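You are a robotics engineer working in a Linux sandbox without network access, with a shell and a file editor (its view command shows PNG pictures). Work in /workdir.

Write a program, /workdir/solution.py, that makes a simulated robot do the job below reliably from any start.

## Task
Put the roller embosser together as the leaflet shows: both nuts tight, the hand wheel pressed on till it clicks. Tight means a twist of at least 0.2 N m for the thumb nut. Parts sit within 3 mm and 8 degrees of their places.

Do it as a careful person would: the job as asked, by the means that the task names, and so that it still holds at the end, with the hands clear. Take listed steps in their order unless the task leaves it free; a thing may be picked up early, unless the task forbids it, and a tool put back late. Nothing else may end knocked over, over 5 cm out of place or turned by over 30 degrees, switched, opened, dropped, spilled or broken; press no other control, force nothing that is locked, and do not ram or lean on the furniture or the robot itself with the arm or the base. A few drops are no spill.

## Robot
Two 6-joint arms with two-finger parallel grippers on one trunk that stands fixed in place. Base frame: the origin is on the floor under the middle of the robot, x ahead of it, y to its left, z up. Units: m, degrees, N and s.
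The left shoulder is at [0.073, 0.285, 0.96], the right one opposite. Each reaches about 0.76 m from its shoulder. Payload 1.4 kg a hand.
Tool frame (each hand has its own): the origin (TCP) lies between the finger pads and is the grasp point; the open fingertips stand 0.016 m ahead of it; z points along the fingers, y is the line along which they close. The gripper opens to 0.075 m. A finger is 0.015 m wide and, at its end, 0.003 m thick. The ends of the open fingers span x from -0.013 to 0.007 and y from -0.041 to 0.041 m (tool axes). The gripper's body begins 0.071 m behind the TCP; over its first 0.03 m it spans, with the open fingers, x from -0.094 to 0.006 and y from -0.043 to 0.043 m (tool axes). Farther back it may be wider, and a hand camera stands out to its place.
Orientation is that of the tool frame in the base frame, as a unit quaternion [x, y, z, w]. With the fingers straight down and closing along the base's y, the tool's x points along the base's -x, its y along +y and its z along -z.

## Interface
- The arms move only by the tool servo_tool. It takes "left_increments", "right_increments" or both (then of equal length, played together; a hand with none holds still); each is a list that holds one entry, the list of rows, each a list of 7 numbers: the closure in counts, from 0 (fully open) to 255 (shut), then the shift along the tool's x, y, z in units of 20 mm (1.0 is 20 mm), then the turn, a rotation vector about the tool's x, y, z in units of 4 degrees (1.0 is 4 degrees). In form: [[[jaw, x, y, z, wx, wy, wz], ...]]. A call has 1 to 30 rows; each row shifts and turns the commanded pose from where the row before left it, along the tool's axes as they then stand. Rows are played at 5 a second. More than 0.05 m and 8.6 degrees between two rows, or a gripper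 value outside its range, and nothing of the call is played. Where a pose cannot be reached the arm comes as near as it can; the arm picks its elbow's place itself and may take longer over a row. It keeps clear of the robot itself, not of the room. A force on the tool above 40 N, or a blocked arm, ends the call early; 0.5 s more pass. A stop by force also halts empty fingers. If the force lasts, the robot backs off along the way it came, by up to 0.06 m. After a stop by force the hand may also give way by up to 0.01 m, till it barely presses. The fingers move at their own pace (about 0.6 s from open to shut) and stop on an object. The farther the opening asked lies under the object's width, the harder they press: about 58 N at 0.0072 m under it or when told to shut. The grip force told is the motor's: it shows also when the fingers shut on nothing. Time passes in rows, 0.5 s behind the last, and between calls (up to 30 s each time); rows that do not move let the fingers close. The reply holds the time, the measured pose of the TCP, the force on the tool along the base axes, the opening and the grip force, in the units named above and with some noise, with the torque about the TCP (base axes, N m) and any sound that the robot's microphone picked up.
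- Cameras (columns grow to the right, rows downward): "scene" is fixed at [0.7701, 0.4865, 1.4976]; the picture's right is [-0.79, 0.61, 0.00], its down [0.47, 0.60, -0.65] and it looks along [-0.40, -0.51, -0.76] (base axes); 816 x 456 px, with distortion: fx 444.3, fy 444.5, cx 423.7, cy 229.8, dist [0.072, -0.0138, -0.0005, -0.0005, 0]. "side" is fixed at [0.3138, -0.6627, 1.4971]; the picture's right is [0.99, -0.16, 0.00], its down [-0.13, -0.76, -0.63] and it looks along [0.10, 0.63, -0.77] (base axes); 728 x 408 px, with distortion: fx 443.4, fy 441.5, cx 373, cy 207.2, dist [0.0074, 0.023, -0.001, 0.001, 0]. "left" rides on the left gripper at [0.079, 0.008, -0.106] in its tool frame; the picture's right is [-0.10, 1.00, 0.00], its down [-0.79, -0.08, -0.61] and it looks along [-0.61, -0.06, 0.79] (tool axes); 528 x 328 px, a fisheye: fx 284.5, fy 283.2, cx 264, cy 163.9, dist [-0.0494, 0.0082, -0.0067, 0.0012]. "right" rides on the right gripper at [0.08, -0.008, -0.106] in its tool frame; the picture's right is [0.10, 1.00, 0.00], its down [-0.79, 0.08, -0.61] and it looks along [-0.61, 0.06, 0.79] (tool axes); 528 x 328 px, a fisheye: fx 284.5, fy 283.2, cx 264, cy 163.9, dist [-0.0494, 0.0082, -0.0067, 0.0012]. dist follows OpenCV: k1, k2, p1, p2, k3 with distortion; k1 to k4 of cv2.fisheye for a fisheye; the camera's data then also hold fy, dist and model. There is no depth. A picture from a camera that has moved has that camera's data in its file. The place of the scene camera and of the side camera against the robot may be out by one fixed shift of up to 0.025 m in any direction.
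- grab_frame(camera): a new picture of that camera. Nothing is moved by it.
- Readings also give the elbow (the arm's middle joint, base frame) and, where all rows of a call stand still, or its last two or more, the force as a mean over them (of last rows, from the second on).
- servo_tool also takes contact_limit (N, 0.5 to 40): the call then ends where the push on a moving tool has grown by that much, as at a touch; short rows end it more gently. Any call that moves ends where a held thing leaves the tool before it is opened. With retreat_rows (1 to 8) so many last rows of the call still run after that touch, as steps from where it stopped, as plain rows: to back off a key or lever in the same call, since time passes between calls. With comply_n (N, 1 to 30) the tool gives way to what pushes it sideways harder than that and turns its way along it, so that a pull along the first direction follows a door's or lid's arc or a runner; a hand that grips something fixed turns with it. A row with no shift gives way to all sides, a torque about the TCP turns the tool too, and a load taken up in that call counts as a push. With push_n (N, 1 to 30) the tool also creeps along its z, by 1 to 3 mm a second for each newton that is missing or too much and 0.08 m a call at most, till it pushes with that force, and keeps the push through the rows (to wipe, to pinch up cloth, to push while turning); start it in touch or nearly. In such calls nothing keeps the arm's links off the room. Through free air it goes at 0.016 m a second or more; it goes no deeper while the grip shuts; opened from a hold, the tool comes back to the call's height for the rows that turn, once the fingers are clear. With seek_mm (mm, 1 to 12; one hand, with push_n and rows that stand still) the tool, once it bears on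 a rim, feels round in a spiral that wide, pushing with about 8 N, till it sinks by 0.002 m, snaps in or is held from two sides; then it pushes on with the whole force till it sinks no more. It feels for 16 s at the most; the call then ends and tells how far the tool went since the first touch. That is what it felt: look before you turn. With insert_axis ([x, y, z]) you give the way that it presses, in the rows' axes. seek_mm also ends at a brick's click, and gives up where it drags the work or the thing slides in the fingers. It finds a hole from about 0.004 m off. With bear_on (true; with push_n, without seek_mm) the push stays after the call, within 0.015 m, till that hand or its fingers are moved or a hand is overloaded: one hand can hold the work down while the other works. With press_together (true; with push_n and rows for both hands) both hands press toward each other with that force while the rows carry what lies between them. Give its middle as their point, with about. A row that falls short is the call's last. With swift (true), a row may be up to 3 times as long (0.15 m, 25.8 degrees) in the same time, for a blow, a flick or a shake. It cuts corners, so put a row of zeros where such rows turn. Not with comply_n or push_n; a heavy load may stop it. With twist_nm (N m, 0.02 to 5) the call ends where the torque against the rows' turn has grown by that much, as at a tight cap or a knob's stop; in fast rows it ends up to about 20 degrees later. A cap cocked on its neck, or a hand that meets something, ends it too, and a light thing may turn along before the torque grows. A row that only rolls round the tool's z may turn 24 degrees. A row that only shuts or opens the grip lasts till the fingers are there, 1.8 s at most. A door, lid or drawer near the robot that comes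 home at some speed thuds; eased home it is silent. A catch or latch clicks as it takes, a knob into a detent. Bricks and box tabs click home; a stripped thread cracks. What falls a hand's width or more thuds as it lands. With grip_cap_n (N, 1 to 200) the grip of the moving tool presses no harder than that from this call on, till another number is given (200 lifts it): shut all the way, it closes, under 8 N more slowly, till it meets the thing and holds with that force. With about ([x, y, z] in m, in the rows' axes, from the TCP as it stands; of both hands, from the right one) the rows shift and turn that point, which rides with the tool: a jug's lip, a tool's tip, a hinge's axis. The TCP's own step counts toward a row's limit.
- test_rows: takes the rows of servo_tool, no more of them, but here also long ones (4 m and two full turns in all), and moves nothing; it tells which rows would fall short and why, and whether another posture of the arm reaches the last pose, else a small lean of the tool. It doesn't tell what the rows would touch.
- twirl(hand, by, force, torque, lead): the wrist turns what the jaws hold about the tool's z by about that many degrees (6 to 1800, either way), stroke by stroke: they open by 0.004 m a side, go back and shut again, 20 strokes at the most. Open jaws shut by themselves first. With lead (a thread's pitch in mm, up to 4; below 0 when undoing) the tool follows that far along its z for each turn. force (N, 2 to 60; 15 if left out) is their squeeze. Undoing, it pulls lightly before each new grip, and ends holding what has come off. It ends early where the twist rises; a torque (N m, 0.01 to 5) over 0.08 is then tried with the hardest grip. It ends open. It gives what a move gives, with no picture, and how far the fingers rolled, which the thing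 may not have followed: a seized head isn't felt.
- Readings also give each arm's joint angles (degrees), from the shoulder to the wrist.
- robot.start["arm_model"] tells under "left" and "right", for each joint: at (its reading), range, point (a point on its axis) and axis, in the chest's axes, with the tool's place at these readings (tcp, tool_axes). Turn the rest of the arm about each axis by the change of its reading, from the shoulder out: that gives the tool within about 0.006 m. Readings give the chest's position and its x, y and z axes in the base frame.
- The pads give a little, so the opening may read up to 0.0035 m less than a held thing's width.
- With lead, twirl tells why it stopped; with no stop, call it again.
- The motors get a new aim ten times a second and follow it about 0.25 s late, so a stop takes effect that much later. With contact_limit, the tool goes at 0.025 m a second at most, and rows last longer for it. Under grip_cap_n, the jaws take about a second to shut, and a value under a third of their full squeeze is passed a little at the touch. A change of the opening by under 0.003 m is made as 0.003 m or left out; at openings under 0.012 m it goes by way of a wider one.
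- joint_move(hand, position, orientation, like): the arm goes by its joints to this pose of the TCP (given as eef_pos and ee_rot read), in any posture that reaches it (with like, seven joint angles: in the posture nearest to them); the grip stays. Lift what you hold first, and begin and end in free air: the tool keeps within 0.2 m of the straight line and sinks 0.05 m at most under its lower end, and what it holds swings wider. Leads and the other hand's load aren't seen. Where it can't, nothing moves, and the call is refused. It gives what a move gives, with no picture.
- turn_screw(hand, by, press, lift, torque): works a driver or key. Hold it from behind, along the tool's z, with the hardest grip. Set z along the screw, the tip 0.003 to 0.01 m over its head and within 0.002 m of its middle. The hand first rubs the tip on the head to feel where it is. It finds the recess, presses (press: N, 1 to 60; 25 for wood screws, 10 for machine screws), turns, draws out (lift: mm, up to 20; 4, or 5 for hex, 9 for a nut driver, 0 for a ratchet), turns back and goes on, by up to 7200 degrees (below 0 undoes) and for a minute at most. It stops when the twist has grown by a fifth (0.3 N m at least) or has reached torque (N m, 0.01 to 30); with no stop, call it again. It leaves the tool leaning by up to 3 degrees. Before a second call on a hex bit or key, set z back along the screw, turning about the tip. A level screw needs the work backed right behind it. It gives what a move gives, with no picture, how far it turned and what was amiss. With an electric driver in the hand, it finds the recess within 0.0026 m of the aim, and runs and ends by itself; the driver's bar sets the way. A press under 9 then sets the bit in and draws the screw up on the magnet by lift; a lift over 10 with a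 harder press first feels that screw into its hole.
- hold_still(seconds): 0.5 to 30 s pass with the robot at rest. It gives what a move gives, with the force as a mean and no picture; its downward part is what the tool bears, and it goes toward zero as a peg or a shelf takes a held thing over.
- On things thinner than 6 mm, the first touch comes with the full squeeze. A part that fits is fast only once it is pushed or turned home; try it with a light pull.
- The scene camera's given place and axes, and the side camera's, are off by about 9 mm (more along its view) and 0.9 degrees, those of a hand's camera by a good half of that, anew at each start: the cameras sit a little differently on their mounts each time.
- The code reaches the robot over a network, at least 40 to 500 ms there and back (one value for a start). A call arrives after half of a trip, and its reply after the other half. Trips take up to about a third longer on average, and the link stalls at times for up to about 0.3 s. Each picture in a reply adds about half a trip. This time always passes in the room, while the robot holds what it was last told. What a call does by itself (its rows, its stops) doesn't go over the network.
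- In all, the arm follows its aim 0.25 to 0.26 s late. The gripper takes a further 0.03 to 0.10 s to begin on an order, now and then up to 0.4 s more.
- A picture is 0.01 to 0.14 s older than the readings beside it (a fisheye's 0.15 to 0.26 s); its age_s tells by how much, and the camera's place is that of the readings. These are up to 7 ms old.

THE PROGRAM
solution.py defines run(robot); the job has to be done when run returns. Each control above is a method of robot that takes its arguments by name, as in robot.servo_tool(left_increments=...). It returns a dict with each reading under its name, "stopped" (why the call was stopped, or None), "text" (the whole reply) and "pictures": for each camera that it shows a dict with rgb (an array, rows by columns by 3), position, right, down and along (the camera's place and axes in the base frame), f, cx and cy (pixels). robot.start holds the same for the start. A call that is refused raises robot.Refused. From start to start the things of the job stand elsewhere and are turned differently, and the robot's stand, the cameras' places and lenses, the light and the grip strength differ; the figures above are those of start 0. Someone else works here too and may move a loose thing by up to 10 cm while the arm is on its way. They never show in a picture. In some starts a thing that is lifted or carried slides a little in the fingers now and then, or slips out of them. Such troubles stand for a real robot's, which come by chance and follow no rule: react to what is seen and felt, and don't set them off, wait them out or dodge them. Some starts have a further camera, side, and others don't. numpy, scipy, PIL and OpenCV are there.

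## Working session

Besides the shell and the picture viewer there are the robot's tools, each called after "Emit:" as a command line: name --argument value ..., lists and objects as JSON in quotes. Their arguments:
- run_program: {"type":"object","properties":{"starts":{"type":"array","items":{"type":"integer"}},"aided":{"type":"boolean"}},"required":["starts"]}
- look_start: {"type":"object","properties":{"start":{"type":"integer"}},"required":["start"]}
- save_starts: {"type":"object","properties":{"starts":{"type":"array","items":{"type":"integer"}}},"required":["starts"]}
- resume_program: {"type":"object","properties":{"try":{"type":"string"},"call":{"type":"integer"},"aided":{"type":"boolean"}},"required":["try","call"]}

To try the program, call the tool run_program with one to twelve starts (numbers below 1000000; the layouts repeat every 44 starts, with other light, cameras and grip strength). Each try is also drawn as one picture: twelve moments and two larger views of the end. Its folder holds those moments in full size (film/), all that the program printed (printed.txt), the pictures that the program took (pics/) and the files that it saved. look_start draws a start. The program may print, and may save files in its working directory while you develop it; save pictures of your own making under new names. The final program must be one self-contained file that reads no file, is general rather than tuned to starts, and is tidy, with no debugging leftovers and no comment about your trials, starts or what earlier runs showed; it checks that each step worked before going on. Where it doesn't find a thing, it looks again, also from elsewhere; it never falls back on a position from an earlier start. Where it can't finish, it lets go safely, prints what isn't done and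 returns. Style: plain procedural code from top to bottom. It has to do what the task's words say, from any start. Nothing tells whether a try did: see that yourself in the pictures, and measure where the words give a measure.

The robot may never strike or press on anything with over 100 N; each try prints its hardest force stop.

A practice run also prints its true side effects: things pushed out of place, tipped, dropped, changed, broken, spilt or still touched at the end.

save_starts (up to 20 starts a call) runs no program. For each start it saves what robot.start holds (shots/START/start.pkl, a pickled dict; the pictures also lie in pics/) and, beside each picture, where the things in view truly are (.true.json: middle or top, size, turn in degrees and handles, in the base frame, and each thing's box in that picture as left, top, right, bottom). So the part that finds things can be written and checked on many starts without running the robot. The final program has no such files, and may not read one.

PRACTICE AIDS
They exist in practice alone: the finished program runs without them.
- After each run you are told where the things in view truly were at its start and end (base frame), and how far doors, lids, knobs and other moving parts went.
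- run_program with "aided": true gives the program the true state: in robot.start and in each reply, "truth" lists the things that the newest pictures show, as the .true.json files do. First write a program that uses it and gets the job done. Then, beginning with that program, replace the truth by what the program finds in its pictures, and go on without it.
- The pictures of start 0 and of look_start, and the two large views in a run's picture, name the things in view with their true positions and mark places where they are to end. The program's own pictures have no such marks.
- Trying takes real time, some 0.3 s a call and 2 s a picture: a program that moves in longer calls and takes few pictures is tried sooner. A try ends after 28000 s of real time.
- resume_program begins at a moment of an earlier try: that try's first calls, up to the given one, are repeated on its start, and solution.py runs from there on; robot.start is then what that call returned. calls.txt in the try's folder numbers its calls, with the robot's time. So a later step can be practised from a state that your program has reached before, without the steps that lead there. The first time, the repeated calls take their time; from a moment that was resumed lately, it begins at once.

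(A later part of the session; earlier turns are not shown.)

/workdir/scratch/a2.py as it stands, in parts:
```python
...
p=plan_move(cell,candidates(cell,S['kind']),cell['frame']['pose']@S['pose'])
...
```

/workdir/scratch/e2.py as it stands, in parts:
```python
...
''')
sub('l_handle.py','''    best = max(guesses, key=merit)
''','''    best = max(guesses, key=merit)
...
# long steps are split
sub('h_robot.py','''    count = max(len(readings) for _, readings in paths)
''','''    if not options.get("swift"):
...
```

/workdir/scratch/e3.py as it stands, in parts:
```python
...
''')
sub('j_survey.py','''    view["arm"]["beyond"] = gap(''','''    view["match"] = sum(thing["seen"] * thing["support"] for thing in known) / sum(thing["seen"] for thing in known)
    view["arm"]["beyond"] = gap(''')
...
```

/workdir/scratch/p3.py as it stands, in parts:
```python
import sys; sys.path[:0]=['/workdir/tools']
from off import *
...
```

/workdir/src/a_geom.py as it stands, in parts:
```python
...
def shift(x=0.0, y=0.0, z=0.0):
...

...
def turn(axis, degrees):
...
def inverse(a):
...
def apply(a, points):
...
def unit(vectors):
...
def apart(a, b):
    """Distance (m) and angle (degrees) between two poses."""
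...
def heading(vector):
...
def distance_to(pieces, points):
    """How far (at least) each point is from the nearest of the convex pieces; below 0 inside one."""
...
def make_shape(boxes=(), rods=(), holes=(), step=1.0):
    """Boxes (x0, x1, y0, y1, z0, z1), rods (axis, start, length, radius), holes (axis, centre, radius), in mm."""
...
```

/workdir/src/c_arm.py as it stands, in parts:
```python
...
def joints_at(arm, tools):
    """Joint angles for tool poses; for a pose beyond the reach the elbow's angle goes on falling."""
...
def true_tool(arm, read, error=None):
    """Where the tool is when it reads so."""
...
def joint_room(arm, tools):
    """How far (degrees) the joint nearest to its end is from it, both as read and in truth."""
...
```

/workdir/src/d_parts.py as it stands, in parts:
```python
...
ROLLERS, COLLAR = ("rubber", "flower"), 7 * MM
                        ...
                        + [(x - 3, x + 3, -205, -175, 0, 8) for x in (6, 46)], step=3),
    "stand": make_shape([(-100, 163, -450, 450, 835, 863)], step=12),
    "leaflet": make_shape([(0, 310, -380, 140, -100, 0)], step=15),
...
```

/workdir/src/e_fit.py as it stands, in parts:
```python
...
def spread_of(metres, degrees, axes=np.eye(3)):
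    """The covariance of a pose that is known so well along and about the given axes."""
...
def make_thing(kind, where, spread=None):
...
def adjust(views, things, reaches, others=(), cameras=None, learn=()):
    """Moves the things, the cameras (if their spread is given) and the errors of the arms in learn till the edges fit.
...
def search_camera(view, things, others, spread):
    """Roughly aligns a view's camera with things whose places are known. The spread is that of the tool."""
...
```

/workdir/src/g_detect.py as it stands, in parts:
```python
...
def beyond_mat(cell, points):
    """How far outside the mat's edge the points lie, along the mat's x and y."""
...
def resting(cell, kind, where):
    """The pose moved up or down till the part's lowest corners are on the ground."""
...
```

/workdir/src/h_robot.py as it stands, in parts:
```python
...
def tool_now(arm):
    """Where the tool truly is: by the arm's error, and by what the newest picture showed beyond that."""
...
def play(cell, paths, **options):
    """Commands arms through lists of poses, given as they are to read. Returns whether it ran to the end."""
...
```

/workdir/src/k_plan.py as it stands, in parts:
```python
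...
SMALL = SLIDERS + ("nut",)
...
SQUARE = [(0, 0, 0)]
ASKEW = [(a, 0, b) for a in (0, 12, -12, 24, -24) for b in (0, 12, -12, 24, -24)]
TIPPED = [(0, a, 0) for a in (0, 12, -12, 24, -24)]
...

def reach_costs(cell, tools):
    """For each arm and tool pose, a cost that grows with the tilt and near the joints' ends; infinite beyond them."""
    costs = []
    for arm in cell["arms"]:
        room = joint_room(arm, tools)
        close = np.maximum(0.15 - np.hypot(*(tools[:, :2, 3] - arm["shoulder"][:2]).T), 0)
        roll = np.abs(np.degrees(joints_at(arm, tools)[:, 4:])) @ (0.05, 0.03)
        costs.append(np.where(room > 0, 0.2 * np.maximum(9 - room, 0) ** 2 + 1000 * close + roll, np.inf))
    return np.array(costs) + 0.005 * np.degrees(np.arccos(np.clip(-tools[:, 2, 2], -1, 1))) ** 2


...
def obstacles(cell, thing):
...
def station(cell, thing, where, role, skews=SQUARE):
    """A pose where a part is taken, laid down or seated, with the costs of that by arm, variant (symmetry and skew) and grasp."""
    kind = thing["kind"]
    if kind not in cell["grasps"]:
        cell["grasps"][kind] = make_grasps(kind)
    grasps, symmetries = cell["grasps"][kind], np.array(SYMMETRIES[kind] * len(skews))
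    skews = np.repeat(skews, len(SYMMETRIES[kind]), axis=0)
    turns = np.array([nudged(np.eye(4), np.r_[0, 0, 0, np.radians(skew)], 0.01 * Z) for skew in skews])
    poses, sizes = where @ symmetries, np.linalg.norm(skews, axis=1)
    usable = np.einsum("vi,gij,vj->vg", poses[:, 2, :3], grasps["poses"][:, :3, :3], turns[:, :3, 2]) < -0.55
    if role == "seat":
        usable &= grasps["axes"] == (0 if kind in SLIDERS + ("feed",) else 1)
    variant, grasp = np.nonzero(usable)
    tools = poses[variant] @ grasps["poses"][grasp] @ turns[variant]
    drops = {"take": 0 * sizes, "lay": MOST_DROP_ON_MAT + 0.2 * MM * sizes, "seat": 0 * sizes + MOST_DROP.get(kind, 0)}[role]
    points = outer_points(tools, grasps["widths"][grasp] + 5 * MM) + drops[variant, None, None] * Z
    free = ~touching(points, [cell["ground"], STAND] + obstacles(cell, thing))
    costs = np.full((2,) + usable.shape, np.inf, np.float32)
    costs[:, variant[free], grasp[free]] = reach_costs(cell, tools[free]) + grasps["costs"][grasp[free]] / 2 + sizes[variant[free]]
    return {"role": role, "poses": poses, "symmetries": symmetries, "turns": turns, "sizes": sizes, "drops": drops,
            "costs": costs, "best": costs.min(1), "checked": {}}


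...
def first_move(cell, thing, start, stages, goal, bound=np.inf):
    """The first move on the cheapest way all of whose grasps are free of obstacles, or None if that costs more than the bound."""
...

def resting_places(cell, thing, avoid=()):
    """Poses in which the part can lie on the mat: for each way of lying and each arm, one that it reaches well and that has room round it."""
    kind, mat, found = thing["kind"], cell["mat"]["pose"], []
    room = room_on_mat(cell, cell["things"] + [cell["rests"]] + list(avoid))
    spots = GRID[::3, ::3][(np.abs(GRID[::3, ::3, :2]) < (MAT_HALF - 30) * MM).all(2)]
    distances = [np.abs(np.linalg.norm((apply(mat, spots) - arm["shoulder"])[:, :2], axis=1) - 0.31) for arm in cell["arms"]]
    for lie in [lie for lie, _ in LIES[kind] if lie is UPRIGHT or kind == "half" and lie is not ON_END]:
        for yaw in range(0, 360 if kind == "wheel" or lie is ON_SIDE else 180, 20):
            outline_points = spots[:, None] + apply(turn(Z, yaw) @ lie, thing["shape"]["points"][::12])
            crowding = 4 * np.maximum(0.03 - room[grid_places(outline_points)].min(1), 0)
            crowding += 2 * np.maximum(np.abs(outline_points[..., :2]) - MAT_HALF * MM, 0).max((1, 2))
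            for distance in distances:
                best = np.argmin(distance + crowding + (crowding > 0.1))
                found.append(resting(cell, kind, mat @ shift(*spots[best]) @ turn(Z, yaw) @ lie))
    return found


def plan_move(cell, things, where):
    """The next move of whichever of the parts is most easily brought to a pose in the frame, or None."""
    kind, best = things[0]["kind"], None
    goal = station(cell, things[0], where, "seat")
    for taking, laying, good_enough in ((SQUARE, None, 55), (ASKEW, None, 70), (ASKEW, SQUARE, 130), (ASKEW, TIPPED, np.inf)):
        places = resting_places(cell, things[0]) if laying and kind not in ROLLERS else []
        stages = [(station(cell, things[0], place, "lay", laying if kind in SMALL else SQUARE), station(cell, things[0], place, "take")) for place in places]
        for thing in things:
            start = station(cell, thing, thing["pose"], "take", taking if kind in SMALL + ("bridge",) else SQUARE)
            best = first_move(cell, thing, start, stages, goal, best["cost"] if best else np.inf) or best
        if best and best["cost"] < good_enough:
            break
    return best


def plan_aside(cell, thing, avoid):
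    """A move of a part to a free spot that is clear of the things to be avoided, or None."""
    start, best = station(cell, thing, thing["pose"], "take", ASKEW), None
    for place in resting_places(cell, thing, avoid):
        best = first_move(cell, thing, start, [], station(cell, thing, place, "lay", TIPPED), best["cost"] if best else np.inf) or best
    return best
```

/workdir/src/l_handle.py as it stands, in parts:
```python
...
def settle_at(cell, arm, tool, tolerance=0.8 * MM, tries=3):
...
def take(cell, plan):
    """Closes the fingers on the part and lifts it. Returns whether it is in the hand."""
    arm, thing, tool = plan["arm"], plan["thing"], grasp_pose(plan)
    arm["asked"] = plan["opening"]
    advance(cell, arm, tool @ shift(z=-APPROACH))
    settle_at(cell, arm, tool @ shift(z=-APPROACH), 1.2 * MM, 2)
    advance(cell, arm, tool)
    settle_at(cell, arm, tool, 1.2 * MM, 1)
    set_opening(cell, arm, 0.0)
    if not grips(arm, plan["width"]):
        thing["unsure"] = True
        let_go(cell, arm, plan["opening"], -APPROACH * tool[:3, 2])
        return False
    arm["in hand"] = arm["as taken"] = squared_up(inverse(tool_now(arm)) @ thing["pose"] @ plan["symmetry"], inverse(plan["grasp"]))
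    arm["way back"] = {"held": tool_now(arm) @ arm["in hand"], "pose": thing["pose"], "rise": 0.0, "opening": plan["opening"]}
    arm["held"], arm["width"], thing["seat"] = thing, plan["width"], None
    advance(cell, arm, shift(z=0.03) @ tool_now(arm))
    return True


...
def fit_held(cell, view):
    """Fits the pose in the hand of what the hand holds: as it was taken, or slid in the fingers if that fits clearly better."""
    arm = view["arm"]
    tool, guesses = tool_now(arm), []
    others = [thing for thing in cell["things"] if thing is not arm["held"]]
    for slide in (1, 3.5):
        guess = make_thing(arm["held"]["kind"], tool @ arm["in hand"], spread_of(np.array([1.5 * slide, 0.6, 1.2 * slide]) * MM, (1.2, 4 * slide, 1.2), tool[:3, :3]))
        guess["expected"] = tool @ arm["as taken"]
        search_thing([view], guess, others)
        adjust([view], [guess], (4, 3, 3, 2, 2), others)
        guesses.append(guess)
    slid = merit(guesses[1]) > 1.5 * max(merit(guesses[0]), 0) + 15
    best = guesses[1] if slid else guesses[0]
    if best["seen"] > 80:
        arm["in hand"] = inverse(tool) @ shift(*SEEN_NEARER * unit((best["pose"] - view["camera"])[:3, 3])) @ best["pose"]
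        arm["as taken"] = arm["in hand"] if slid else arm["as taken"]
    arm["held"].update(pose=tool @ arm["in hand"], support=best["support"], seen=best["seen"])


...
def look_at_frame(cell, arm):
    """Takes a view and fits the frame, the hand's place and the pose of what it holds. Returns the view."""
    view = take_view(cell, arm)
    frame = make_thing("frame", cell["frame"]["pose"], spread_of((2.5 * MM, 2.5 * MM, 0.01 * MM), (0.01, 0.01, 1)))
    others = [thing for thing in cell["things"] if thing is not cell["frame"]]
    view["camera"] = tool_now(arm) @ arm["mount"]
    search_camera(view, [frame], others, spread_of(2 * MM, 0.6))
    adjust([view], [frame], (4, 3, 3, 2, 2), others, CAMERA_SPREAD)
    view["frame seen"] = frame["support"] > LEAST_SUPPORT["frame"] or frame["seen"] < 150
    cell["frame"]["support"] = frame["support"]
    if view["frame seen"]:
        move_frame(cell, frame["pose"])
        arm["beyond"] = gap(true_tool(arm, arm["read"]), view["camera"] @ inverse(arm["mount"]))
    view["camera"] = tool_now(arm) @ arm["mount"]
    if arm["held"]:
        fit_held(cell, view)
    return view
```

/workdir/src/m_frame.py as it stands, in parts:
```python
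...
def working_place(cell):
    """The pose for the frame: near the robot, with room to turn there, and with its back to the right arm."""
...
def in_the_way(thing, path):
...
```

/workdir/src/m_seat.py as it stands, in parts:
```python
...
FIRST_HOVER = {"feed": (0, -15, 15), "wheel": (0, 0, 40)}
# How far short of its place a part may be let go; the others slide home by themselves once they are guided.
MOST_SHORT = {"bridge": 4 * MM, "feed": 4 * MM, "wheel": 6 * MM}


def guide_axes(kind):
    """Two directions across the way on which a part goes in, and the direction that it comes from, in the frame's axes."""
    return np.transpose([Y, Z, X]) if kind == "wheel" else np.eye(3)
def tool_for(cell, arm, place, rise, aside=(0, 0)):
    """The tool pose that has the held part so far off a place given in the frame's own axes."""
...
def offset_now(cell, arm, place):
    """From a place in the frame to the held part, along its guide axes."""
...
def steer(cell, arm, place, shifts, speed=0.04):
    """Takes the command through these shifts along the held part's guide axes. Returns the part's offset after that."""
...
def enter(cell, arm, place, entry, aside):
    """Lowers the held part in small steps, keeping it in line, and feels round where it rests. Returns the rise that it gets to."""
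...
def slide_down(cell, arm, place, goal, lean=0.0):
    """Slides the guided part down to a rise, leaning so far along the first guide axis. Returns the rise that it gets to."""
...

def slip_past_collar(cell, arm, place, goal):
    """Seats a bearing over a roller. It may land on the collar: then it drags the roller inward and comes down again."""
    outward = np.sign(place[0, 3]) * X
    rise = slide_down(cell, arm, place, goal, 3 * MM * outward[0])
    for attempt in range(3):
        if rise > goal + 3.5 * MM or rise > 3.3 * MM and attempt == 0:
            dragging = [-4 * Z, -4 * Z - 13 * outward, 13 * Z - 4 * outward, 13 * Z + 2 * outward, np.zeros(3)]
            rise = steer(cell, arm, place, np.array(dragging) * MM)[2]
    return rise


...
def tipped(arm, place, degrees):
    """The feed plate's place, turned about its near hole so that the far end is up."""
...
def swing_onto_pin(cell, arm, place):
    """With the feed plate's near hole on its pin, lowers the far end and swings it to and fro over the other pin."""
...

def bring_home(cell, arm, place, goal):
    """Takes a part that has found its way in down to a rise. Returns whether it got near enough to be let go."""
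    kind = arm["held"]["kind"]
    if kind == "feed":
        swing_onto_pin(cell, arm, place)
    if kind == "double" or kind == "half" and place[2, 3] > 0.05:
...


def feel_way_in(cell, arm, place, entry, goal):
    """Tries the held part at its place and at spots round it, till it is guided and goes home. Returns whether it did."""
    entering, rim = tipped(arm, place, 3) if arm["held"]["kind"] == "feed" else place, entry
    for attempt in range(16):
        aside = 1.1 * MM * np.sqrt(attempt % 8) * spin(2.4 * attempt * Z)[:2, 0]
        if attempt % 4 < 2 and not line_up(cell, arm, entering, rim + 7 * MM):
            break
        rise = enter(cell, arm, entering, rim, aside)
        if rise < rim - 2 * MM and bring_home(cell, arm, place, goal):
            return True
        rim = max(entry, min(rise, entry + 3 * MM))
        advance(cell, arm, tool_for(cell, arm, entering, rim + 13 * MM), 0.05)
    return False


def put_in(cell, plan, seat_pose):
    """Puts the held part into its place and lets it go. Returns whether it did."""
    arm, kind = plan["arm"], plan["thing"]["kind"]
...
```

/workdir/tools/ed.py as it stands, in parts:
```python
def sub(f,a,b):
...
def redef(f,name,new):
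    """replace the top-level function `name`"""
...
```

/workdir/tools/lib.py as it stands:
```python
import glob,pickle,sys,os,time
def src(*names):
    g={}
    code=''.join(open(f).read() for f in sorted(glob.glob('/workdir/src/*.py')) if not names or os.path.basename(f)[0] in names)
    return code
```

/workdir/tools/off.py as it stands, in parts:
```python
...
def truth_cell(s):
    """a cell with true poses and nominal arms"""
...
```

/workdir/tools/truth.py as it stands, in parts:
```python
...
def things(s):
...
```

```bash
cd /workdir && cat > scratch/e1.py <<'E'
import sys; sys.path.insert(0,'/workdir/tools')
from ed import *
sub('d_parts.py','"stand": make_shape([(-100, 163, -450, 450, 835, 863)], step=12),','"stand": make_shape([(-100, 163, -450, 450, 700, 863)], step=150),')
redef('h_robot.py','set_opening','''
def set_opening(cell, arm, opening):
    """Opens or shuts the fingers, and waits till they are there or press on something."""
    arm["asked"] = opening
    for _ in range(3):
        play(cell, [(arm, [arm["aim"]])])
        if abs(arm["opening"] - opening) < 3.5 * MM or arm["opening"] > opening and cell["reply"][arm["hand"] + "_finger_force"] > 20:
            return
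''')
redef('j_survey.py','align','''
def fit_camera(view, things, others, reaches, enough):
    """Fits a view's camera and copies of the things in it, searching more widely unless they match well enough. Returns the copies."""
    start, best = view["camera"], None
    for width in (1, 2.5):
        view["camera"], copies = start, [dict(thing) for thing in things]
        search_camera(view, copies, copies + others, spread_of(2 * MM * width, 0.5 * width))
        adjust([view], copies, reaches, copies + others, CAMERA_SPREAD * width ** 1.5)
        match = sum(thing["seen"] * thing["support"] for thing in copies) / sum(thing["seen"] for thing in copies)
        if not best or match > best[0] + 0.1:
            best = match, view["camera"], copies
        if match > enough:
            break
    view["match"], view["camera"], copies = best
    return copies


def align(cell, view, doubted=None):
    """Fits a view's camera to the mat and to the parts that lie where they are known to."""
    known = [thing for thing in cell["things"] if thing is not doubted and not (thing["seat"] and doubted is cell["frame"])
             and np.linalg.norm(thing["pose"][:3, 3] - view["camera"][:3, 3]) < 0.25 + thing["shape"]["radius"]]
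    fit_camera(view, [dict(thing, spread=spread_of(0.7 * MM, 0.5)) for thing in [cell["mat"]] + known], [], (3, 3, 2), 0.5)
    view["arm"]["beyond"] = gap(true_tool(view["arm"], view["read"]), view["camera"] @ inverse(view["arm"]["mount"]))
''')
sub('l_handle.py','''    search_camera(view, [frame], others, spread_of(2 * MM, 0.6))
    adjust([view], [frame], (4, 3, 3, 2, 2), others, CAMERA_SPREAD)
''','''    frame = fit_camera(view, [frame], others, (4, 3, 3, 2, 2), 0.38)[0]
''')
sub('l_handle.py','''    for slide in (1, 3.5):
        guess = make_thing(arm["held"]["kind"], tool @ arm["in hand"], spread_of(np.array([1.5 * slide, 0.6, 1.2 * slide]) * MM, (1.2, 4 * slide, 1.2), tool[:3, :3]))
''','''    swivel = 1.2 if arm["held"]["kind"] in SMALL else 4
    for slide in (1, 3.5):
        spread = spread_of(np.array([1.5 * slide, 0.6, 1.2 * slide]) * MM, (1.2, swivel * slide, 1.2), tool[:3, :3])
        guess = make_thing(arm["held"]["kind"], tool @ arm["in hand"], spread)
''')
sub('m_seat.py','''# How far short of its place a part may be let go; the others slide home by themselves once they are guided.
MOST_SHORT = {"bridge": 4 * MM, "feed": 4 * MM, "wheel": 6 * MM}
''','''# How far short of its place a part may be let go; the others slide home by themselves once they are guided.
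MOST_SHORT = {"bridge": 4 * MM, "feed": 4 * MM, "wheel": 6 * MM}
# Spots at which a part is tried (mm), along and across the camera's line of sight; distances along it are seen less well.
TRIAL_SPOTS = [(0, 0), (1.5, 0), (-1.3, 0), (3, 0), (0.7, 1.3), (0.7, -1.3), (-2.7, 0), (0.4, 0),
               (2.2, 1.3), (2.2, -1.3), (4.4, 0), (-0.8, 1.3), (-0.8, -1.3), (0.7, 2.6), (0.7, -2.6), (1, 0)]
''')
redef('m_seat.py','slip_past_collar','''
def slip_past_collar(cell, arm, place, goal):
    """A bearing may land on the collar of the roller under it: then it drags the roller inward and comes down again."""
    outward, rise = np.sign(place[0, 3]) * X, offset_now(cell, arm, place)[2]
    for attempt in range(3):
        if rise > goal + 3.5 * MM or rise > 3.3 * MM and attempt == 0:
            dragging = [-4 * Z, -4 * Z - 13 * outward, 13 * Z - 4 * outward, 13 * Z + 2 * outward, np.zeros(3)]
            rise = steer(cell, arm, place, np.array(dragging) * MM)[2]
    return rise
''')
redef('m_seat.py','line_up','''
def line_up(cell, arm, place, rise, aside=(0, 0)):
    """Brings the held part to rest over its place, looking again after each long correction. Returns whether the frame is there."""
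    for _ in range(3):
        if not look_at_frame(cell, arm)["frame seen"]:
            return False
        distance, angle = apart(tool_now(arm), tool_for(cell, arm, place, rise, aside))
        settle_at(cell, arm, tool_for(cell, arm, place, rise, aside), 1.2 * MM, 2)
        if distance < 0.015 and angle < 3:
            break
    return True
''')
redef('m_seat.py','bring_home','''
def bring_home(cell, arm, place, entry, goal):
    """Takes a part that seems to have found its way in down to a rise. Returns whether it got far enough to be let go."""
    kind = arm["held"]["kind"]
    over_roller = kind == "double" or kind == "half" and place[2, 3] > 0.05
    far_enough = MOST_SHORT.get(kind, max(goal + 3.5 * MM, entry - 8 * MM))
    if kind == "feed":
        swing_onto_pin(cell, arm, place)
    if slide_down(cell, arm, place, goal, 3 * MM * np.sign(place[0, 3]) * over_roller) < far_enough and over_roller:
        slip_past_collar(cell, arm, place, goal)
    if kind == "wheel":
        look_at_frame(cell, arm)
    return offset_now(cell, arm, place)[2] < far_enough
''')
redef('m_seat.py','feel_way_in','''
def feel_way_in(cell, arm, place, entry, goal):
    """Tries the held part at its place and at spots round it, till it is guided and goes home. Returns whether it did."""
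    kind, rim = arm["held"]["kind"], entry
    entering = tipped(arm, place, 3) if kind == "feed" else place
    sight = unit((arm["held"]["pose"] - tool_now(arm) @ arm["mount"])[:3, 3] @ cell["frame"]["pose"][:3, :3] @ guide_axes(kind)[:, :2])
    for along, across in TRIAL_SPOTS:
        aside = (along * sight + across * sight[::-1] * (-1, 1)) * MM
        if not line_up(cell, arm, entering, rim + 7 * MM, aside):
            break
        rise = enter(cell, arm, entering, rim, aside)
        if rise < rim - 2 * MM and bring_home(cell, arm, place, entry, goal):
            return True
        rim = max(entry, min(rise, entry + 3 * MM))
        settle_at(cell, arm, tool_for(cell, arm, entering, rim + 11 * MM), 4 * MM)
    return False
''')
sub('k_plan.py','''    costs[:, variant[free], grasp[free]] = reach_costs(cell, tools[free]) + grasps["costs"][grasp[free]] / 2 + sizes[variant[free]]
''','''    costs[:, variant[free], grasp[free]] = reach_costs(cell, tools[free], role == "seat" and kind in SMALL) + grasps["costs"][grasp[free]] / 2 + sizes[variant[free]]
''')
redef('k_plan.py','reach_costs','''
def reach_costs(cell, tools, delicate=False):
    """For each arm and tool pose, a cost that grows with the tilt, more so for delicate work, and near the joints' ends."""
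    costs, tilts = [], np.degrees(np.arccos(np.clip(-tools[:, 2, 2], -1, 1)))
    for arm in cell["arms"]:
        room = joint_room(arm, tools)
        close = np.maximum(0.15 - np.hypot(*(tools[:, :2, 3] - arm["shoulder"][:2]).T), 0)
        roll = np.abs(np.degrees(joints_at(arm, tools)[:, 4:])) @ (0.05, 0.03)
        costs.append(np.where(room > 0, 0.2 * np.maximum(9 - room, 0) ** 2 + 1000 * close + roll, np.inf))
    return np.array(costs) + 0.005 * tilts ** 2 + 0.02 * delicate * np.maximum(tilts - 15, 0) ** 2
''')
sub('k_plan.py','''def resting_places(cell, thing, avoid=()):
    """Poses in which the part can lie on the mat: for each way of lying and each arm, one that it reaches well and that has room round it."""''',
'''def useful_lies(kind):
    """The ways of lying from which a part can go on toward its place."""
    return [lie for lie, _ in LIES[kind] if lie is UPRIGHT or kind == "half" and lie is not ON_END]


def resting_places(cell, thing, lies, avoid=()):
    """Poses in which the part can lie on the mat: for each lie, heading and arm, one that it reaches well and that has room round it."""''')
sub('k_plan.py','''    for lie in [lie for lie, _ in LIES[kind] if lie is UPRIGHT or kind == "half" and lie is not ON_END]:
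''','''    for lie in lies:
''')
redef('k_plan.py','plan_move','''
def plan_move(cell, things, where):
    """The next move of whichever of the parts is most easily brought to a pose in the frame, or None."""
    kind, best = things[0]["kind"], None
    goal, useful, every = station(cell, things[0], where, "seat"), useful_lies(kind), [lie for lie, _ in LIES[kind]]
    for taking, lies, laying, good_enough in ((SQUARE, [], None, 55), (ASKEW, [], None, 70), (ASKEW, useful, SQUARE, 130),
                                              (ASKEW, useful, TIPPED, 260), (ASKEW, every, TIPPED, np.inf)):
        places = resting_places(cell, things[0], lies) if lies and kind not in ROLLERS else []
        stages = [(station(cell, things[0], place, "lay", laying if kind in SMALL else SQUARE), station(cell, things[0], place, "take")) for place in places]
        for thing in things:
            start = station(cell, thing, thing["pose"], "take", taking if kind in SMALL + ("bridge",) else SQUARE)
            best = first_move(cell, thing, start, stages, goal, best["cost"] if best else np.inf) or best
        if best and best["cost"] < good_enough:
            break
    return best
''')
redef('k_plan.py','plan_aside','''
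def plan_aside(cell, thing, avoid):
    """A move of a part to a free spot that is clear of the things to be avoided, or None."""
    kind, best = thing["kind"], None
    start = station(cell, thing, thing["pose"], "take", ASKEW if kind in SMALL else SQUARE)
    for lies in (useful_lies(kind), [lie for lie, _ in LIES[kind]]):
        for place in [] if best else resting_places(cell, thing, lies, avoid):
            goal = station(cell, thing, place, "lay", TIPPED if kind in SMALL else SQUARE)
            best = first_move(cell, thing, start, [], goal, best["cost"] if best else np.inf) or best
    return best
''')
E
python3 scratch/e1.py && export OMP_NUM_THREADS=1 OPENBLAS_NUM_THREADS=1 && (python3 scratch/p3.py $(seq 0 2 43) > scratch/p3a.txt 2>&1 &) ; python3 scratch/p3.py $(seq 1 2 43) > scratch/p3b.txt 2>&1; sleep 5; cat scratch/p3a.txt scratch/p3b.txt | sort -n | cut -c1-260
```

```text
0 [408. -16.] 122 r28/28 0s | haR19 haR15 ruL21 doR4 doR68~ flL19 haR10 haR11 paR9 paR9 brL109*~~ nuR12 nuR11 feR22 whR15 | strokes [180, 180] clamp [ 7.  9. 12.] 5s
1 [441.  44.] 122 l23/23 0s | haR18 haR27 ruL21 doR33 doR134* flL18 haR11 haR17 paR9 paR15 brL15 nuR15 nuR91*~ feR89* whR16 | strokes [135, 180] clamp [ 7.  9. 13.] 10s
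2 [424.   7.] 122 r37/37 0s | haR17 haR21 ruL21 doR4 doR8 flL13 haR10 haR12 paR9 paR13 brL11 nuR12 nuR14 feR22 whR15 | strokes [180, 180] clamp [ 7.  9. 13.] 2s
3 [450. -64.] 122 r9/9 0s | haR18 haR36~ ruL37 doR5 doR20~ flL17 haR10 haR10 paR8 paR10 brL120* nuR12 nuR10 feR84* whR15 | strokes [180, 180] clamp [ 7.  9. 12.] 6s
4 [406.  84.] 122 aside double 4 l28/28 2s | haR19 haR73~~~ ruL20 doR6 doL6 flL18 haR12 haL15 paR9 paL12 brL11 nuR14 nuR15 feR23 whR23 | strokes [180, 180] clamp [ 7.  9. 13.] 5s
5 [406.  84.] 122 aside double 5 l44/44 2s | haR17 haR29 ruL20 doL6 doR11 flL18 haR12 haL15 paR10 paR18 brL9 nuR15 nuR18 feR23 whR23 | strokes [180, 180] clamp [ 7.  9. 13.] 2s
6 [430.  13.] 122 r32/32 0s | haR19 haR24 ruL21 doR6 doL149*~(4s) flL13 haR11 haR13 paR9 paR10 brL10 nuR13 nuR12 feR16 whR15 | strokes [180, 180] clamp [ 7.  9. 13.] 6s
7 [409.  40.] 122 aside double 15 r34/34 2s | haR19 haR24 ruL21 doR4 doR6 flL18 haR11 haR13 paR9 paR11 brL10 nuR12 nuR11 feR22 whR17 | strokes [180, 180] clamp [ 7.  9. 13.] 2s
8 [406. -50.] 122 r25/25 0s | haR16 haR13 ruL21 doR5 doR38~~ flL21 haR10 haR11 paR11 paR21 brL14 nuR10 nuR10 feR13 whR15 | strokes [180, 180] clamp [ 7.  9. 12.] 3s
9 [415.  -4.] 122 r23/23 0s | haR16 haR47~ ruL21 doR5 doR7 flL19 haR10 haR12 paR7 paR12 brL124* nuR12 nuR11 feR73* whR15 | strokes [180, 180] clamp [ 7.  9. 12.] 6s
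10 [438.  48.] 122 aside half 15 l40/42 l4/4 4s | haR18 haR27 ruL20 doL12 doR35~ flL18 haR11 haR16 paR9 paR18 brL25 nuR14 nuR28 feR81* whR20 | strokes [135, 180] clamp [ 7.  9. 13.] 3s
11 [414.  34.] 122 l20/20 0s | haR16 haR23 ruL21 doR6 doL7 flL18 haR11 haR13 paR9 paR44~ brL8 nuR13 nuR13 feR22 whR16 | strokes [180, 180] clamp [ 7.  9. 13.] 3s
12 [450.  56.] 122 aside double 5 l43/54 l13/13 2s | haR19 haR30 ruL21 doR6 doR12 flL18 haR12 haR17 paR11 paR16 brL30 nuR22 nuR27 feR160** whR19 | strokes [135, 180] clamp [ 7.  9. 13.] 4s
13 [404. -43.] 122 aside double 7 r17/17 2s | haR18 haR14 ruL21 doR5 doR10 flL21 haR10 haR11 paR7 paR10 brL18 nuR10 nuR10 feR13 whR15 | strokes [180, 180] clamp [ 7.  9. 12.] 2s
14 [405. 113.] 122 l25/25 0s | haR17 haL23 ruL15 doL7 doR130* flL13 haL13 haL38~ paR10 paR26 brL10 nuR15 nuR22 feR70* whL54 | strokes [180, 180] clamp [ 7.  9. 13.] 7s
15 [406.  84.] 122 r9/9 0s | haR16 haR27 ruL20 doR8 doR73~~ flL18 haR12 haL15 paR10 paL14 brL16 nuR15 nuR16 feR23 whR23 | strokes [180, 180] clamp [ 7.  9. 13.] 4s
16 [402.  34.] 114 r13/13 0s | haR17 haR82* ruL21 doR6 doL51~ flL18 haR11 haR64* paR8 paR13 brL9 nuR12 nuR13 feR15 whR18 | strokes [180, 180] clamp [ 7.  9. 13.] 9s
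17 [429.  -1.] 122 r34/34 0s | haR17 haR20 ruL21 doR5 doL6 flL19 haR10 haR13 paR8 paR12 brL8 nuR12 nuR12 feR22 whR15 | strokes [180, 180] clamp [ 7.  9. 13.] 2s
18 [416. 108.] 122 l45/45 0s | haR17 haR47 ruL20 doR7 doL25~ flL13 haL13 haL38~ paR15 paR27 brL7 nuR17 nuR21 feR70* whR28 | strokes [180, 180] clamp [ 7.  9. 13.] 8s
19 [402.  84.] 114 l20/20 0s | haR18 haR30 ruL20 doL10 doR50~~~ flL18 haL13 haR65* paL52~~ paR80* brL6 nuR13 nuR16 feR23 whR35 | strokes [180, 180] clamp [11. 10. 13.] 7s
20 [392.   8.] 107 r13/13 0s | haR20 haR76* ruL21 doR6 doR62~ flL13 haR11 haR65* paR7 paR44~~ brL6 nuR10 nuR11 feR12 whR15 | strokes [180, 180] clamp [ 9. 10. 13.] 9s
21 [402.  84.] 114 aside double 6 l42/43 2s | haR25 haL40~ ruL20 doL6 doR11 flL18 haR13 haR66* paR9 paR83*~ brL11 nuR14 nuR22 feR23 whR32 | strokes [180, 180] clamp [ 7.  9. inf] 7s
22 [404. 134.] 122 aside double 5 l31/31 2s | haR18 haL155*~(10s) ruL20 doL6 doR124* flL18 haL13 haL19 paL11 paR77* brL6 nuL17 nuR25 feR69* whL38 | strokes [180, 180] clamp [ 7.  9. 13.] 18s
23 [406.  84.] 122 l36/36 0s | haR19 haR30 ruL20 doR10 doL38 flL18 haR12 haL15 paR9 paL14 brL10 nuR17 nuR25 feR23 whR23 | strokes [180, 180] clamp [ 7.  9. 13.] 3s
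24 [408. -45.] 122 aside double 8 l16/16 2s | haR17 haR143*(9s) ruL21 doR5 doR9 flL21 haR10 haR11 paR8 paR9 brL9 nuR10 nuR10 feR13 whR15 | strokes [180, 180] clamp [ 7.  9. 12.] 11s
25 [402.  -0.] 114 r34/34 0s | haR19 haR16 ruL21 doR10 doR39~~ flL19 haR11 haR65* paR7 paR13 brL7 nuR10 nuR11 feR13 whR15 | strokes [180, 180] clamp [ 7.  9. 13.] 5s
26 [406.  86.] 122 aside double 10 r6/6 3s | haR17 haR54 ruL20 doR6 doR13 flL13 haR12 haL15 paR9 paL13 brL12 nuR15 nuR18 feR24 whR24 | strokes [180, 180] clamp [ 7.  9. 13.] 3s
27 [402.  34.] 114 aside double 5 r29/29 3s | haR19 haR25 ruL21 doR5 doL32~ flL18 haR11 haR64* paR7 paR36~~ brL7 nuR12 nuR12 feR15 whR18 | strokes [180, 180] clamp [ 7.  9. 13.] 5s
28 [450. -66.] 122 r32/32 0s | haR17 haR15 ruL37 doR40~ doR53~~~ flL37 haR10 haR10 paR9 paR10 brL127* nuR22 nuR31 feR84* whR15 | strokes [180, 180] clamp [ 7.  9. 12.] 7s
29 [420.  91.] 122 l24/24 0s | haR17 haR159*~(8s) ruL21 doR6 doL36~~ flL13 haR12 haR17 paR10 paR19 brL17 nuR17 nuR24 feR147** whR22 | strokes [180, 180] clamp [ 7.  9. 13.] 12s
30 [408.  49.] 122 r32/32 0s | haR18 haR27 ruL21 doR7 doR22 flL18 haR11 haR13 paR11 paR13 brL11 nuR13 nuR11 feR22 whR16 | strokes [180, 180] clamp [ 7.  9. 13.] 2s
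31 [435.   9.] 122 aside double 6 l30/30 2s | haR19 haR24 ruL21 doR6 doL6 flL19 haR11 haR12 paR10 paR110*~~ brL17 nuR13 nuR11 feR81* whR15 | strokes [180, 180] clamp [ 7.  9. 13.] 5s
32 [402. 118.] 114 aside double 5 l44/44 2s | haL45~ haR75* ruL20 doL6 doR22 flL18 haR13 haL34~ paR10 paL17 brL8 nuL12 nuR30 feL27 whL27 | strokes [180, 180] clamp [inf 21. 18.] 7s
33 [407.  12.] 122 l28/28 0s | haR16 haR41~~ ruL21 doR9 doR132*(4s) flL13 haR10 haR13 paR7 paR66* brL9 nuR12 nuR11 feR14 whR15 | strokes [180, 180] clamp [ 7.  9. 12.] 9s
34 [408.   1.] 122 aside double 14 r38/38 3s | haR19 haR15 ruL21 doR6 doR7 flL18 haR10 haR12 paR8 paR13 brL8 nuR12 nuR11 feR22 whR15 | strokes [180, 180] clamp [ 7.  9. 12.] 2s
35 [411.  49.] 122 l40/40 0s | haR17 haR26 ruL21 doR14 doR43 flL18 haR11 haR13 paR11 paR16 brL102*~ nuR13 nuR13 feR22 whR16 | strokes [180, 180] clamp [ 7.  9. 13.] 5s
36 [404. 125.] 122 l37/37 0s | haR17 haR41 ruL15 doR8 doL18 flL13 haL13 haL24 paR14 paL36~~ brL8 nuR17 nuR26 feR69* whL40 | strokes [180, 180] clamp [ 7.  9. 13.] 4s
37 [410.  53.] 122 aside half 7 l29/29 4s | haR18 haR24 ruL20 doR7 doR9 flL13 haR12 haR13 paR11 paR15 brL19 nuR14 nuR31 feR82* whR20 | strokes [180, 180] clamp [ 7.  9. 13.] 3s
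38 [404. -16.] 122 aside double 5 r43/43 3s | haR17 haR15 ruL21 doR7 doL6 flL19 haR10 haR11 paR8 paR75* brL8 nuR11 nuR10 feR13 whR15 | strokes [180, 180] clamp [ 7.  9. 12.] 5s
39 [450.  84.] 122 aside double 7 l34/37 l5/5 3s | haR29 haR64~~ ruL21 doR10 doR133*(4s) flL18 haR16 haR24 paR14 paR25 brL146*~~(4s) nuR23 nuR23 feR160** whR21 | strokes [140, 180] clamp [ 7.  9. 13.] 13s
40 [400.  90.] 114 l43/43 0s | haR17 haR30 ruL21 doR6 doR30 flL13 haR12 haL15 paR10 paR22 brL8 nuR13 nuR19 feR23 whR27 | strokes [180, 180] clamp [12. 10. 13.] 2s
41 [404.  84.] 122 l13/13 0s | haR19 haR190**(13s) ruL20 doL6 doR14 flL18 haR13 haL40~ paR11 paR18 brL9 nuR14 nuR14 feR23 whR26 | strokes [180, 180] clamp [ 7.  9. 13.] 15s
42 [404.  50.] 122 l47/47 0s | haR19 haR30 ruL21 doR5 doR126*(4s) flL18 haR11 haR13 paR12 paR92*~ brL9 nuR13 nuR15 feR22 whR17 | strokes [180, 180] clamp [ 7.  9. 13.] 8s
43 [406. -16.] 122 r13/13 0s | haR19 haR15 ruL21 doR5 doR61~ flL19 haR10 haR11 paR7 paR8 brL9 nuR11 nuR10 feR13 whR15 | strokes [180, 180] clamp [ 7.  9. 12.] 3s
```

```bash
cd /workdir && export OMP_NUM_THREADS=1 OPENBLAS_NUM_THREADS=1 && python3 scratch/a2.py runs/036_start270/s3.pkl 4 2>&1 | cut -c1-220; cat > scratch/c3.py <<'E'
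# planner stress test: parts dropped near where they lay
import sys; sys.path[:0]=['/workdir/tools']
from off import *
seed=int(sys.argv[1]);rng=np.random.default_rng(seed);N=int(sys.argv[2]);only=sys.argv[3:] 
for n in range(N):
    s=int(rng.integers(44));k=int(rng.integers(15));S=SEATS[k];kind=S['kind']
    while only and kind not in only: k=int(rng.integers(15));S=SEATS[k];kind=S['kind']
    cell=truth_cell(s);F=cell['frame'];F['pose']=working_place(cell)
    for t in list(cell['things']):
        if t is not F and t['kind'] in SMALL and in_the_way(t,[F['pose']]): cell['things'].remove(t)
    for Q in SEATS[:k]:
        L=[t for t in cell['things'] if t['kind']==Q['kind'] and not t['seat']]
        t=L[rng.integers(len(L))] if L else make_thing(Q['kind'],np.eye(4))
        if not L: cell['things'].append(t)
        t['pose']=F['pose']@Q['pose'];t['seat']=Q
    L=[t for t in cell['things'] if t['kind']==kind and not t['seat']]
    if not L: continue
    t=L[rng.integers(len(L))];p0=t['pose']
    for _ in range(300):
        li=rng.integers(len(LIES[kind]));lie=LIES[kind][li][0]
        d=rng.normal(size=3)*(0.02 if kind not in SMALL+('wheel',) else 0.03)+unit(F['pose'][:3,3]-p0[:3,3])*rng.uniform(0,.08)*(kind in SMALL+('wheel',))
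        yaw=rng.uniform(0,360) if kind in SMALL+('wheel',) else heading(p0[:3,0])+rng.normal()*15
        t['pose']=resting(cell,kind,shift(*p0[:3,3]+d)@turn(Z,yaw)@lie)
        pts=apply(t['pose'],t['shape']['skin'])
        if all(distance_to(o['shape']['pieces'],apply(inverse(o['pose']),pts)).min()>0 for o in obstacles(cell,t)+[STAND]) and (beyond_mat(cell,pts).max()<0 or beyond_mat(cell,pts).max(1).min()>0): break
    else: continue
    t0=time.time();p=plan_move(cell,[t],F['pose']@S['pose'])
    near=sorted((round(1000*distance_to(o['shape']['pieces'],apply(inverse(o['pose']),pts)).min()),o['kind']) for o in obstacles(cell,t))[:3]
    print('NONE' if not p else 'ok %.0f %d'%(p['cost'],p['moves']),s,k,kind,li,(t['pose'][:3,3]*1000).round(),near,'%.0fs'%(time.time()-t0),flush=True)
    if not p:
        for u in cell['things']: u.pop('shape')
        pickle.dump((s,k,cell['things'],[i for i,u in enumerate(cell['things']) if u is t][0]),open(f'/workdir/scratch/none_{seed}_{n}.pkl','wb'))
E
(timeout 520 python3 scratch/c3.py 1 90 > scratch/c3a.txt 2>&1 &); timeout 520 python3 scratch/c3.py 2 90 > scratch/c3b.txt 2>&1; cat scratch/c3[ab].txt | cut -d' ' -f1 | sort | uniq -c; cat scratch/c3[ab].txt | grep -v '^ok [0-9][0-9]\? ' | sort -k4 | cut -c1-150
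```

```text
double [265.32  14.03 749.24] [ 0.   -0.   -1.   -0.41  0.91 -0.    0.91  0.41 -0.  ]
PLAN double t=0 cpu 5.3 left cost 155 moves 2 rise 5.2 open 51 w 32 skew 12
tool [272.65  15.03 765.06] z [-0.39  0.05 -0.92] x [ 0.86  0.38 -0.34] tilt 23.195803475312992 joints [-52.34  44.71  93.    59.72 -16.92 108.74] room 5.261797994582436
[('frame', np.float64(4.4)), ('rubber', np.float64(13.2)), ('ground', np.float64(3.9))]
[('frame', np.float64(13.0))]
[ 0.01  0.53  0.12  3.32  0.46 -1.26  0.39  0.12  1.32]
      3 
      1 NONE
      1 Traceback
      1 ValueError:
     22 ok
                                                                        ~~~~~~~~~~~~~~~~~~~~~^^^
  File "/workdir/scratch/c3.py", line 10, in <module>
ok 129 2 14 8 pad 1 [ 398. -233.  758.] [(35, 'pad'), (64, 'feed'), (69, 'rests')] 1s
ok 122 2 36 3 double 2 [195.  44. 756.] [(144, 'pad'), (145, 'frame'), (145, 'half')] 2s
ok 137 2 39 6 half 3 [ 476. -122.  765.] [(16, 'pad'), (51, 'pad'), (62, 'half')] 7s
ok 132 2 41 1 half 3 [379. -79. 765.] [(12, 'wheel'), (13, 'rests'), (34, 'frame')] 17s
ok 123 2 42 4 double 1 [ 431. -403.  750.] [(44, 'pad'), (92, 'nut'), (96, 'feed')] 4s
Traceback (most recent call last):
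ValueError: The truth value of an array with more than one element is ambiguous. Use a.any() or a.all()
NONE 21 14 wheel 1 [358. -42. 756.] [(5, 'frame'), (9, 'rests'), (34, 'double')] 2s
```

```bash
cd /workdir && export OMP_NUM_THREADS=1 OPENBLAS_NUM_THREADS=1 && sed -i "s/cell\['things'\].remove(t)/cell['things']=[u for u in cell['things'] if u is not t]/" scratch/c3.py
(timeout 400 python3 scratch/c3.py 1 130 > scratch/c3a.txt 2>&1 &); timeout 400 python3 scratch/c3.py 2 130 > scratch/c3b.txt 2>&1; cat scratch/c3[ab].txt | cut -d' ' -f1 | sort | uniq -c; cat scratch/c3[ab].txt | grep -v '^ok 1\?[0-9][0-9]\? ' | sort -k4 | cut -c1-150
```

```text
      8 NONE
    209 ok
ok 227 3 0 6 half 0 [ 426. -197.  756.] [(46, 'half'), (46, 'pad'), (57, 'frame')] 7s
ok 257 3 11 0 half 1 [363. -90. 756.] [(34, 'frame'), (47, 'double'), (72, 'wheel')] 8s
ok 218 3 11 0 half 1 [449. -74. 756.] [(2, 'frame'), (38, 'rests'), (46, 'wheel')] 13s
ok 248 3 11 7 half 0 [ 414. -137.  756.] [(21, 'rests'), (22, 'wheel'), (34, 'frame')] 8s
ok 257 3 28 7 half 0 [ 423. -451.  747.] [(96, 'nut'), (115, 'pad'), (131, 'pad')] 8s
ok 211 3 3 0 half 1 [ 487. -176.  756.] [(3, 'frame'), (52, 'rests'), (52, 'wheel')] 14s
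ok 237 3 32 1 half 3 [ 240. -144.  765.] [(27, 'half'), (54, 'nut'), (61, 'half')] 9s
ok 242 3 39 7 half 3 [516.  -6. 765.] [(8, 'frame'), (12, 'double'), (12, 'half')] 8s
ok 244 3 42 7 half 0 [ 344. -180.  756.] [(22, 'pad'), (47, 'rests'), (47, 'wheel')] 8s
ok 227 3 43 7 half 0 [ 381. -154.  756.] [(17, 'frame'), (46, 'double'), (46, 'half')] 8s
ok 228 3 43 7 half 0 [ 426. -276.  756.] [(33, 'nut'), (54, 'rests'), (57, 'pad')] 6s
ok 231 3 6 6 half 0 [ 416. -303.  756.] [(16, 'pad'), (20, 'nut'), (81, 'feed')] 11s
ok 239 3 9 7 half 0 [ 453. -148.  756.] [(34, 'frame'), (38, 'rubber'), (39, 'double')] 5s
NONE 29 11 nut 0 [ 589. -178.  754.] [(1, 'feed'), (16, 'rests'), (32, 'nut')] 18s
NONE 43 11 nut 1 [ 507. -243.  762.] [(10, 'feed'), (16, 'rests'), (33, 'wheel')] 29s
NONE 41 2 rubber 0 [346. 343. 764.] [(1, 'flower'), (2, 'rests'), (56, 'frame')] 2s
NONE 10 2 rubber 0 [478. 367. 764.] [(4, 'rests'), (6, 'flower'), (69, 'double')] 2s
NONE 1 2 rubber 0 [486. 287. 764.] [(3, 'rests'), (5, 'flower'), (51, 'frame')] 4s
NONE 1 14 wheel 1 [ 490. -114.  756.] [(30, 'rests'), (42, 'frame'), (44, 'rubber')] 2s
NONE 21 14 wheel 1 [358. -42. 756.] [(5, 'frame'), (9, 'rests'), (34, 'double')] 3s
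NONE 12 14 wheel 1 [556. -54. 756.] [(27, 'rests'), (32, 'frame'), (36, 'double')] 2s
```

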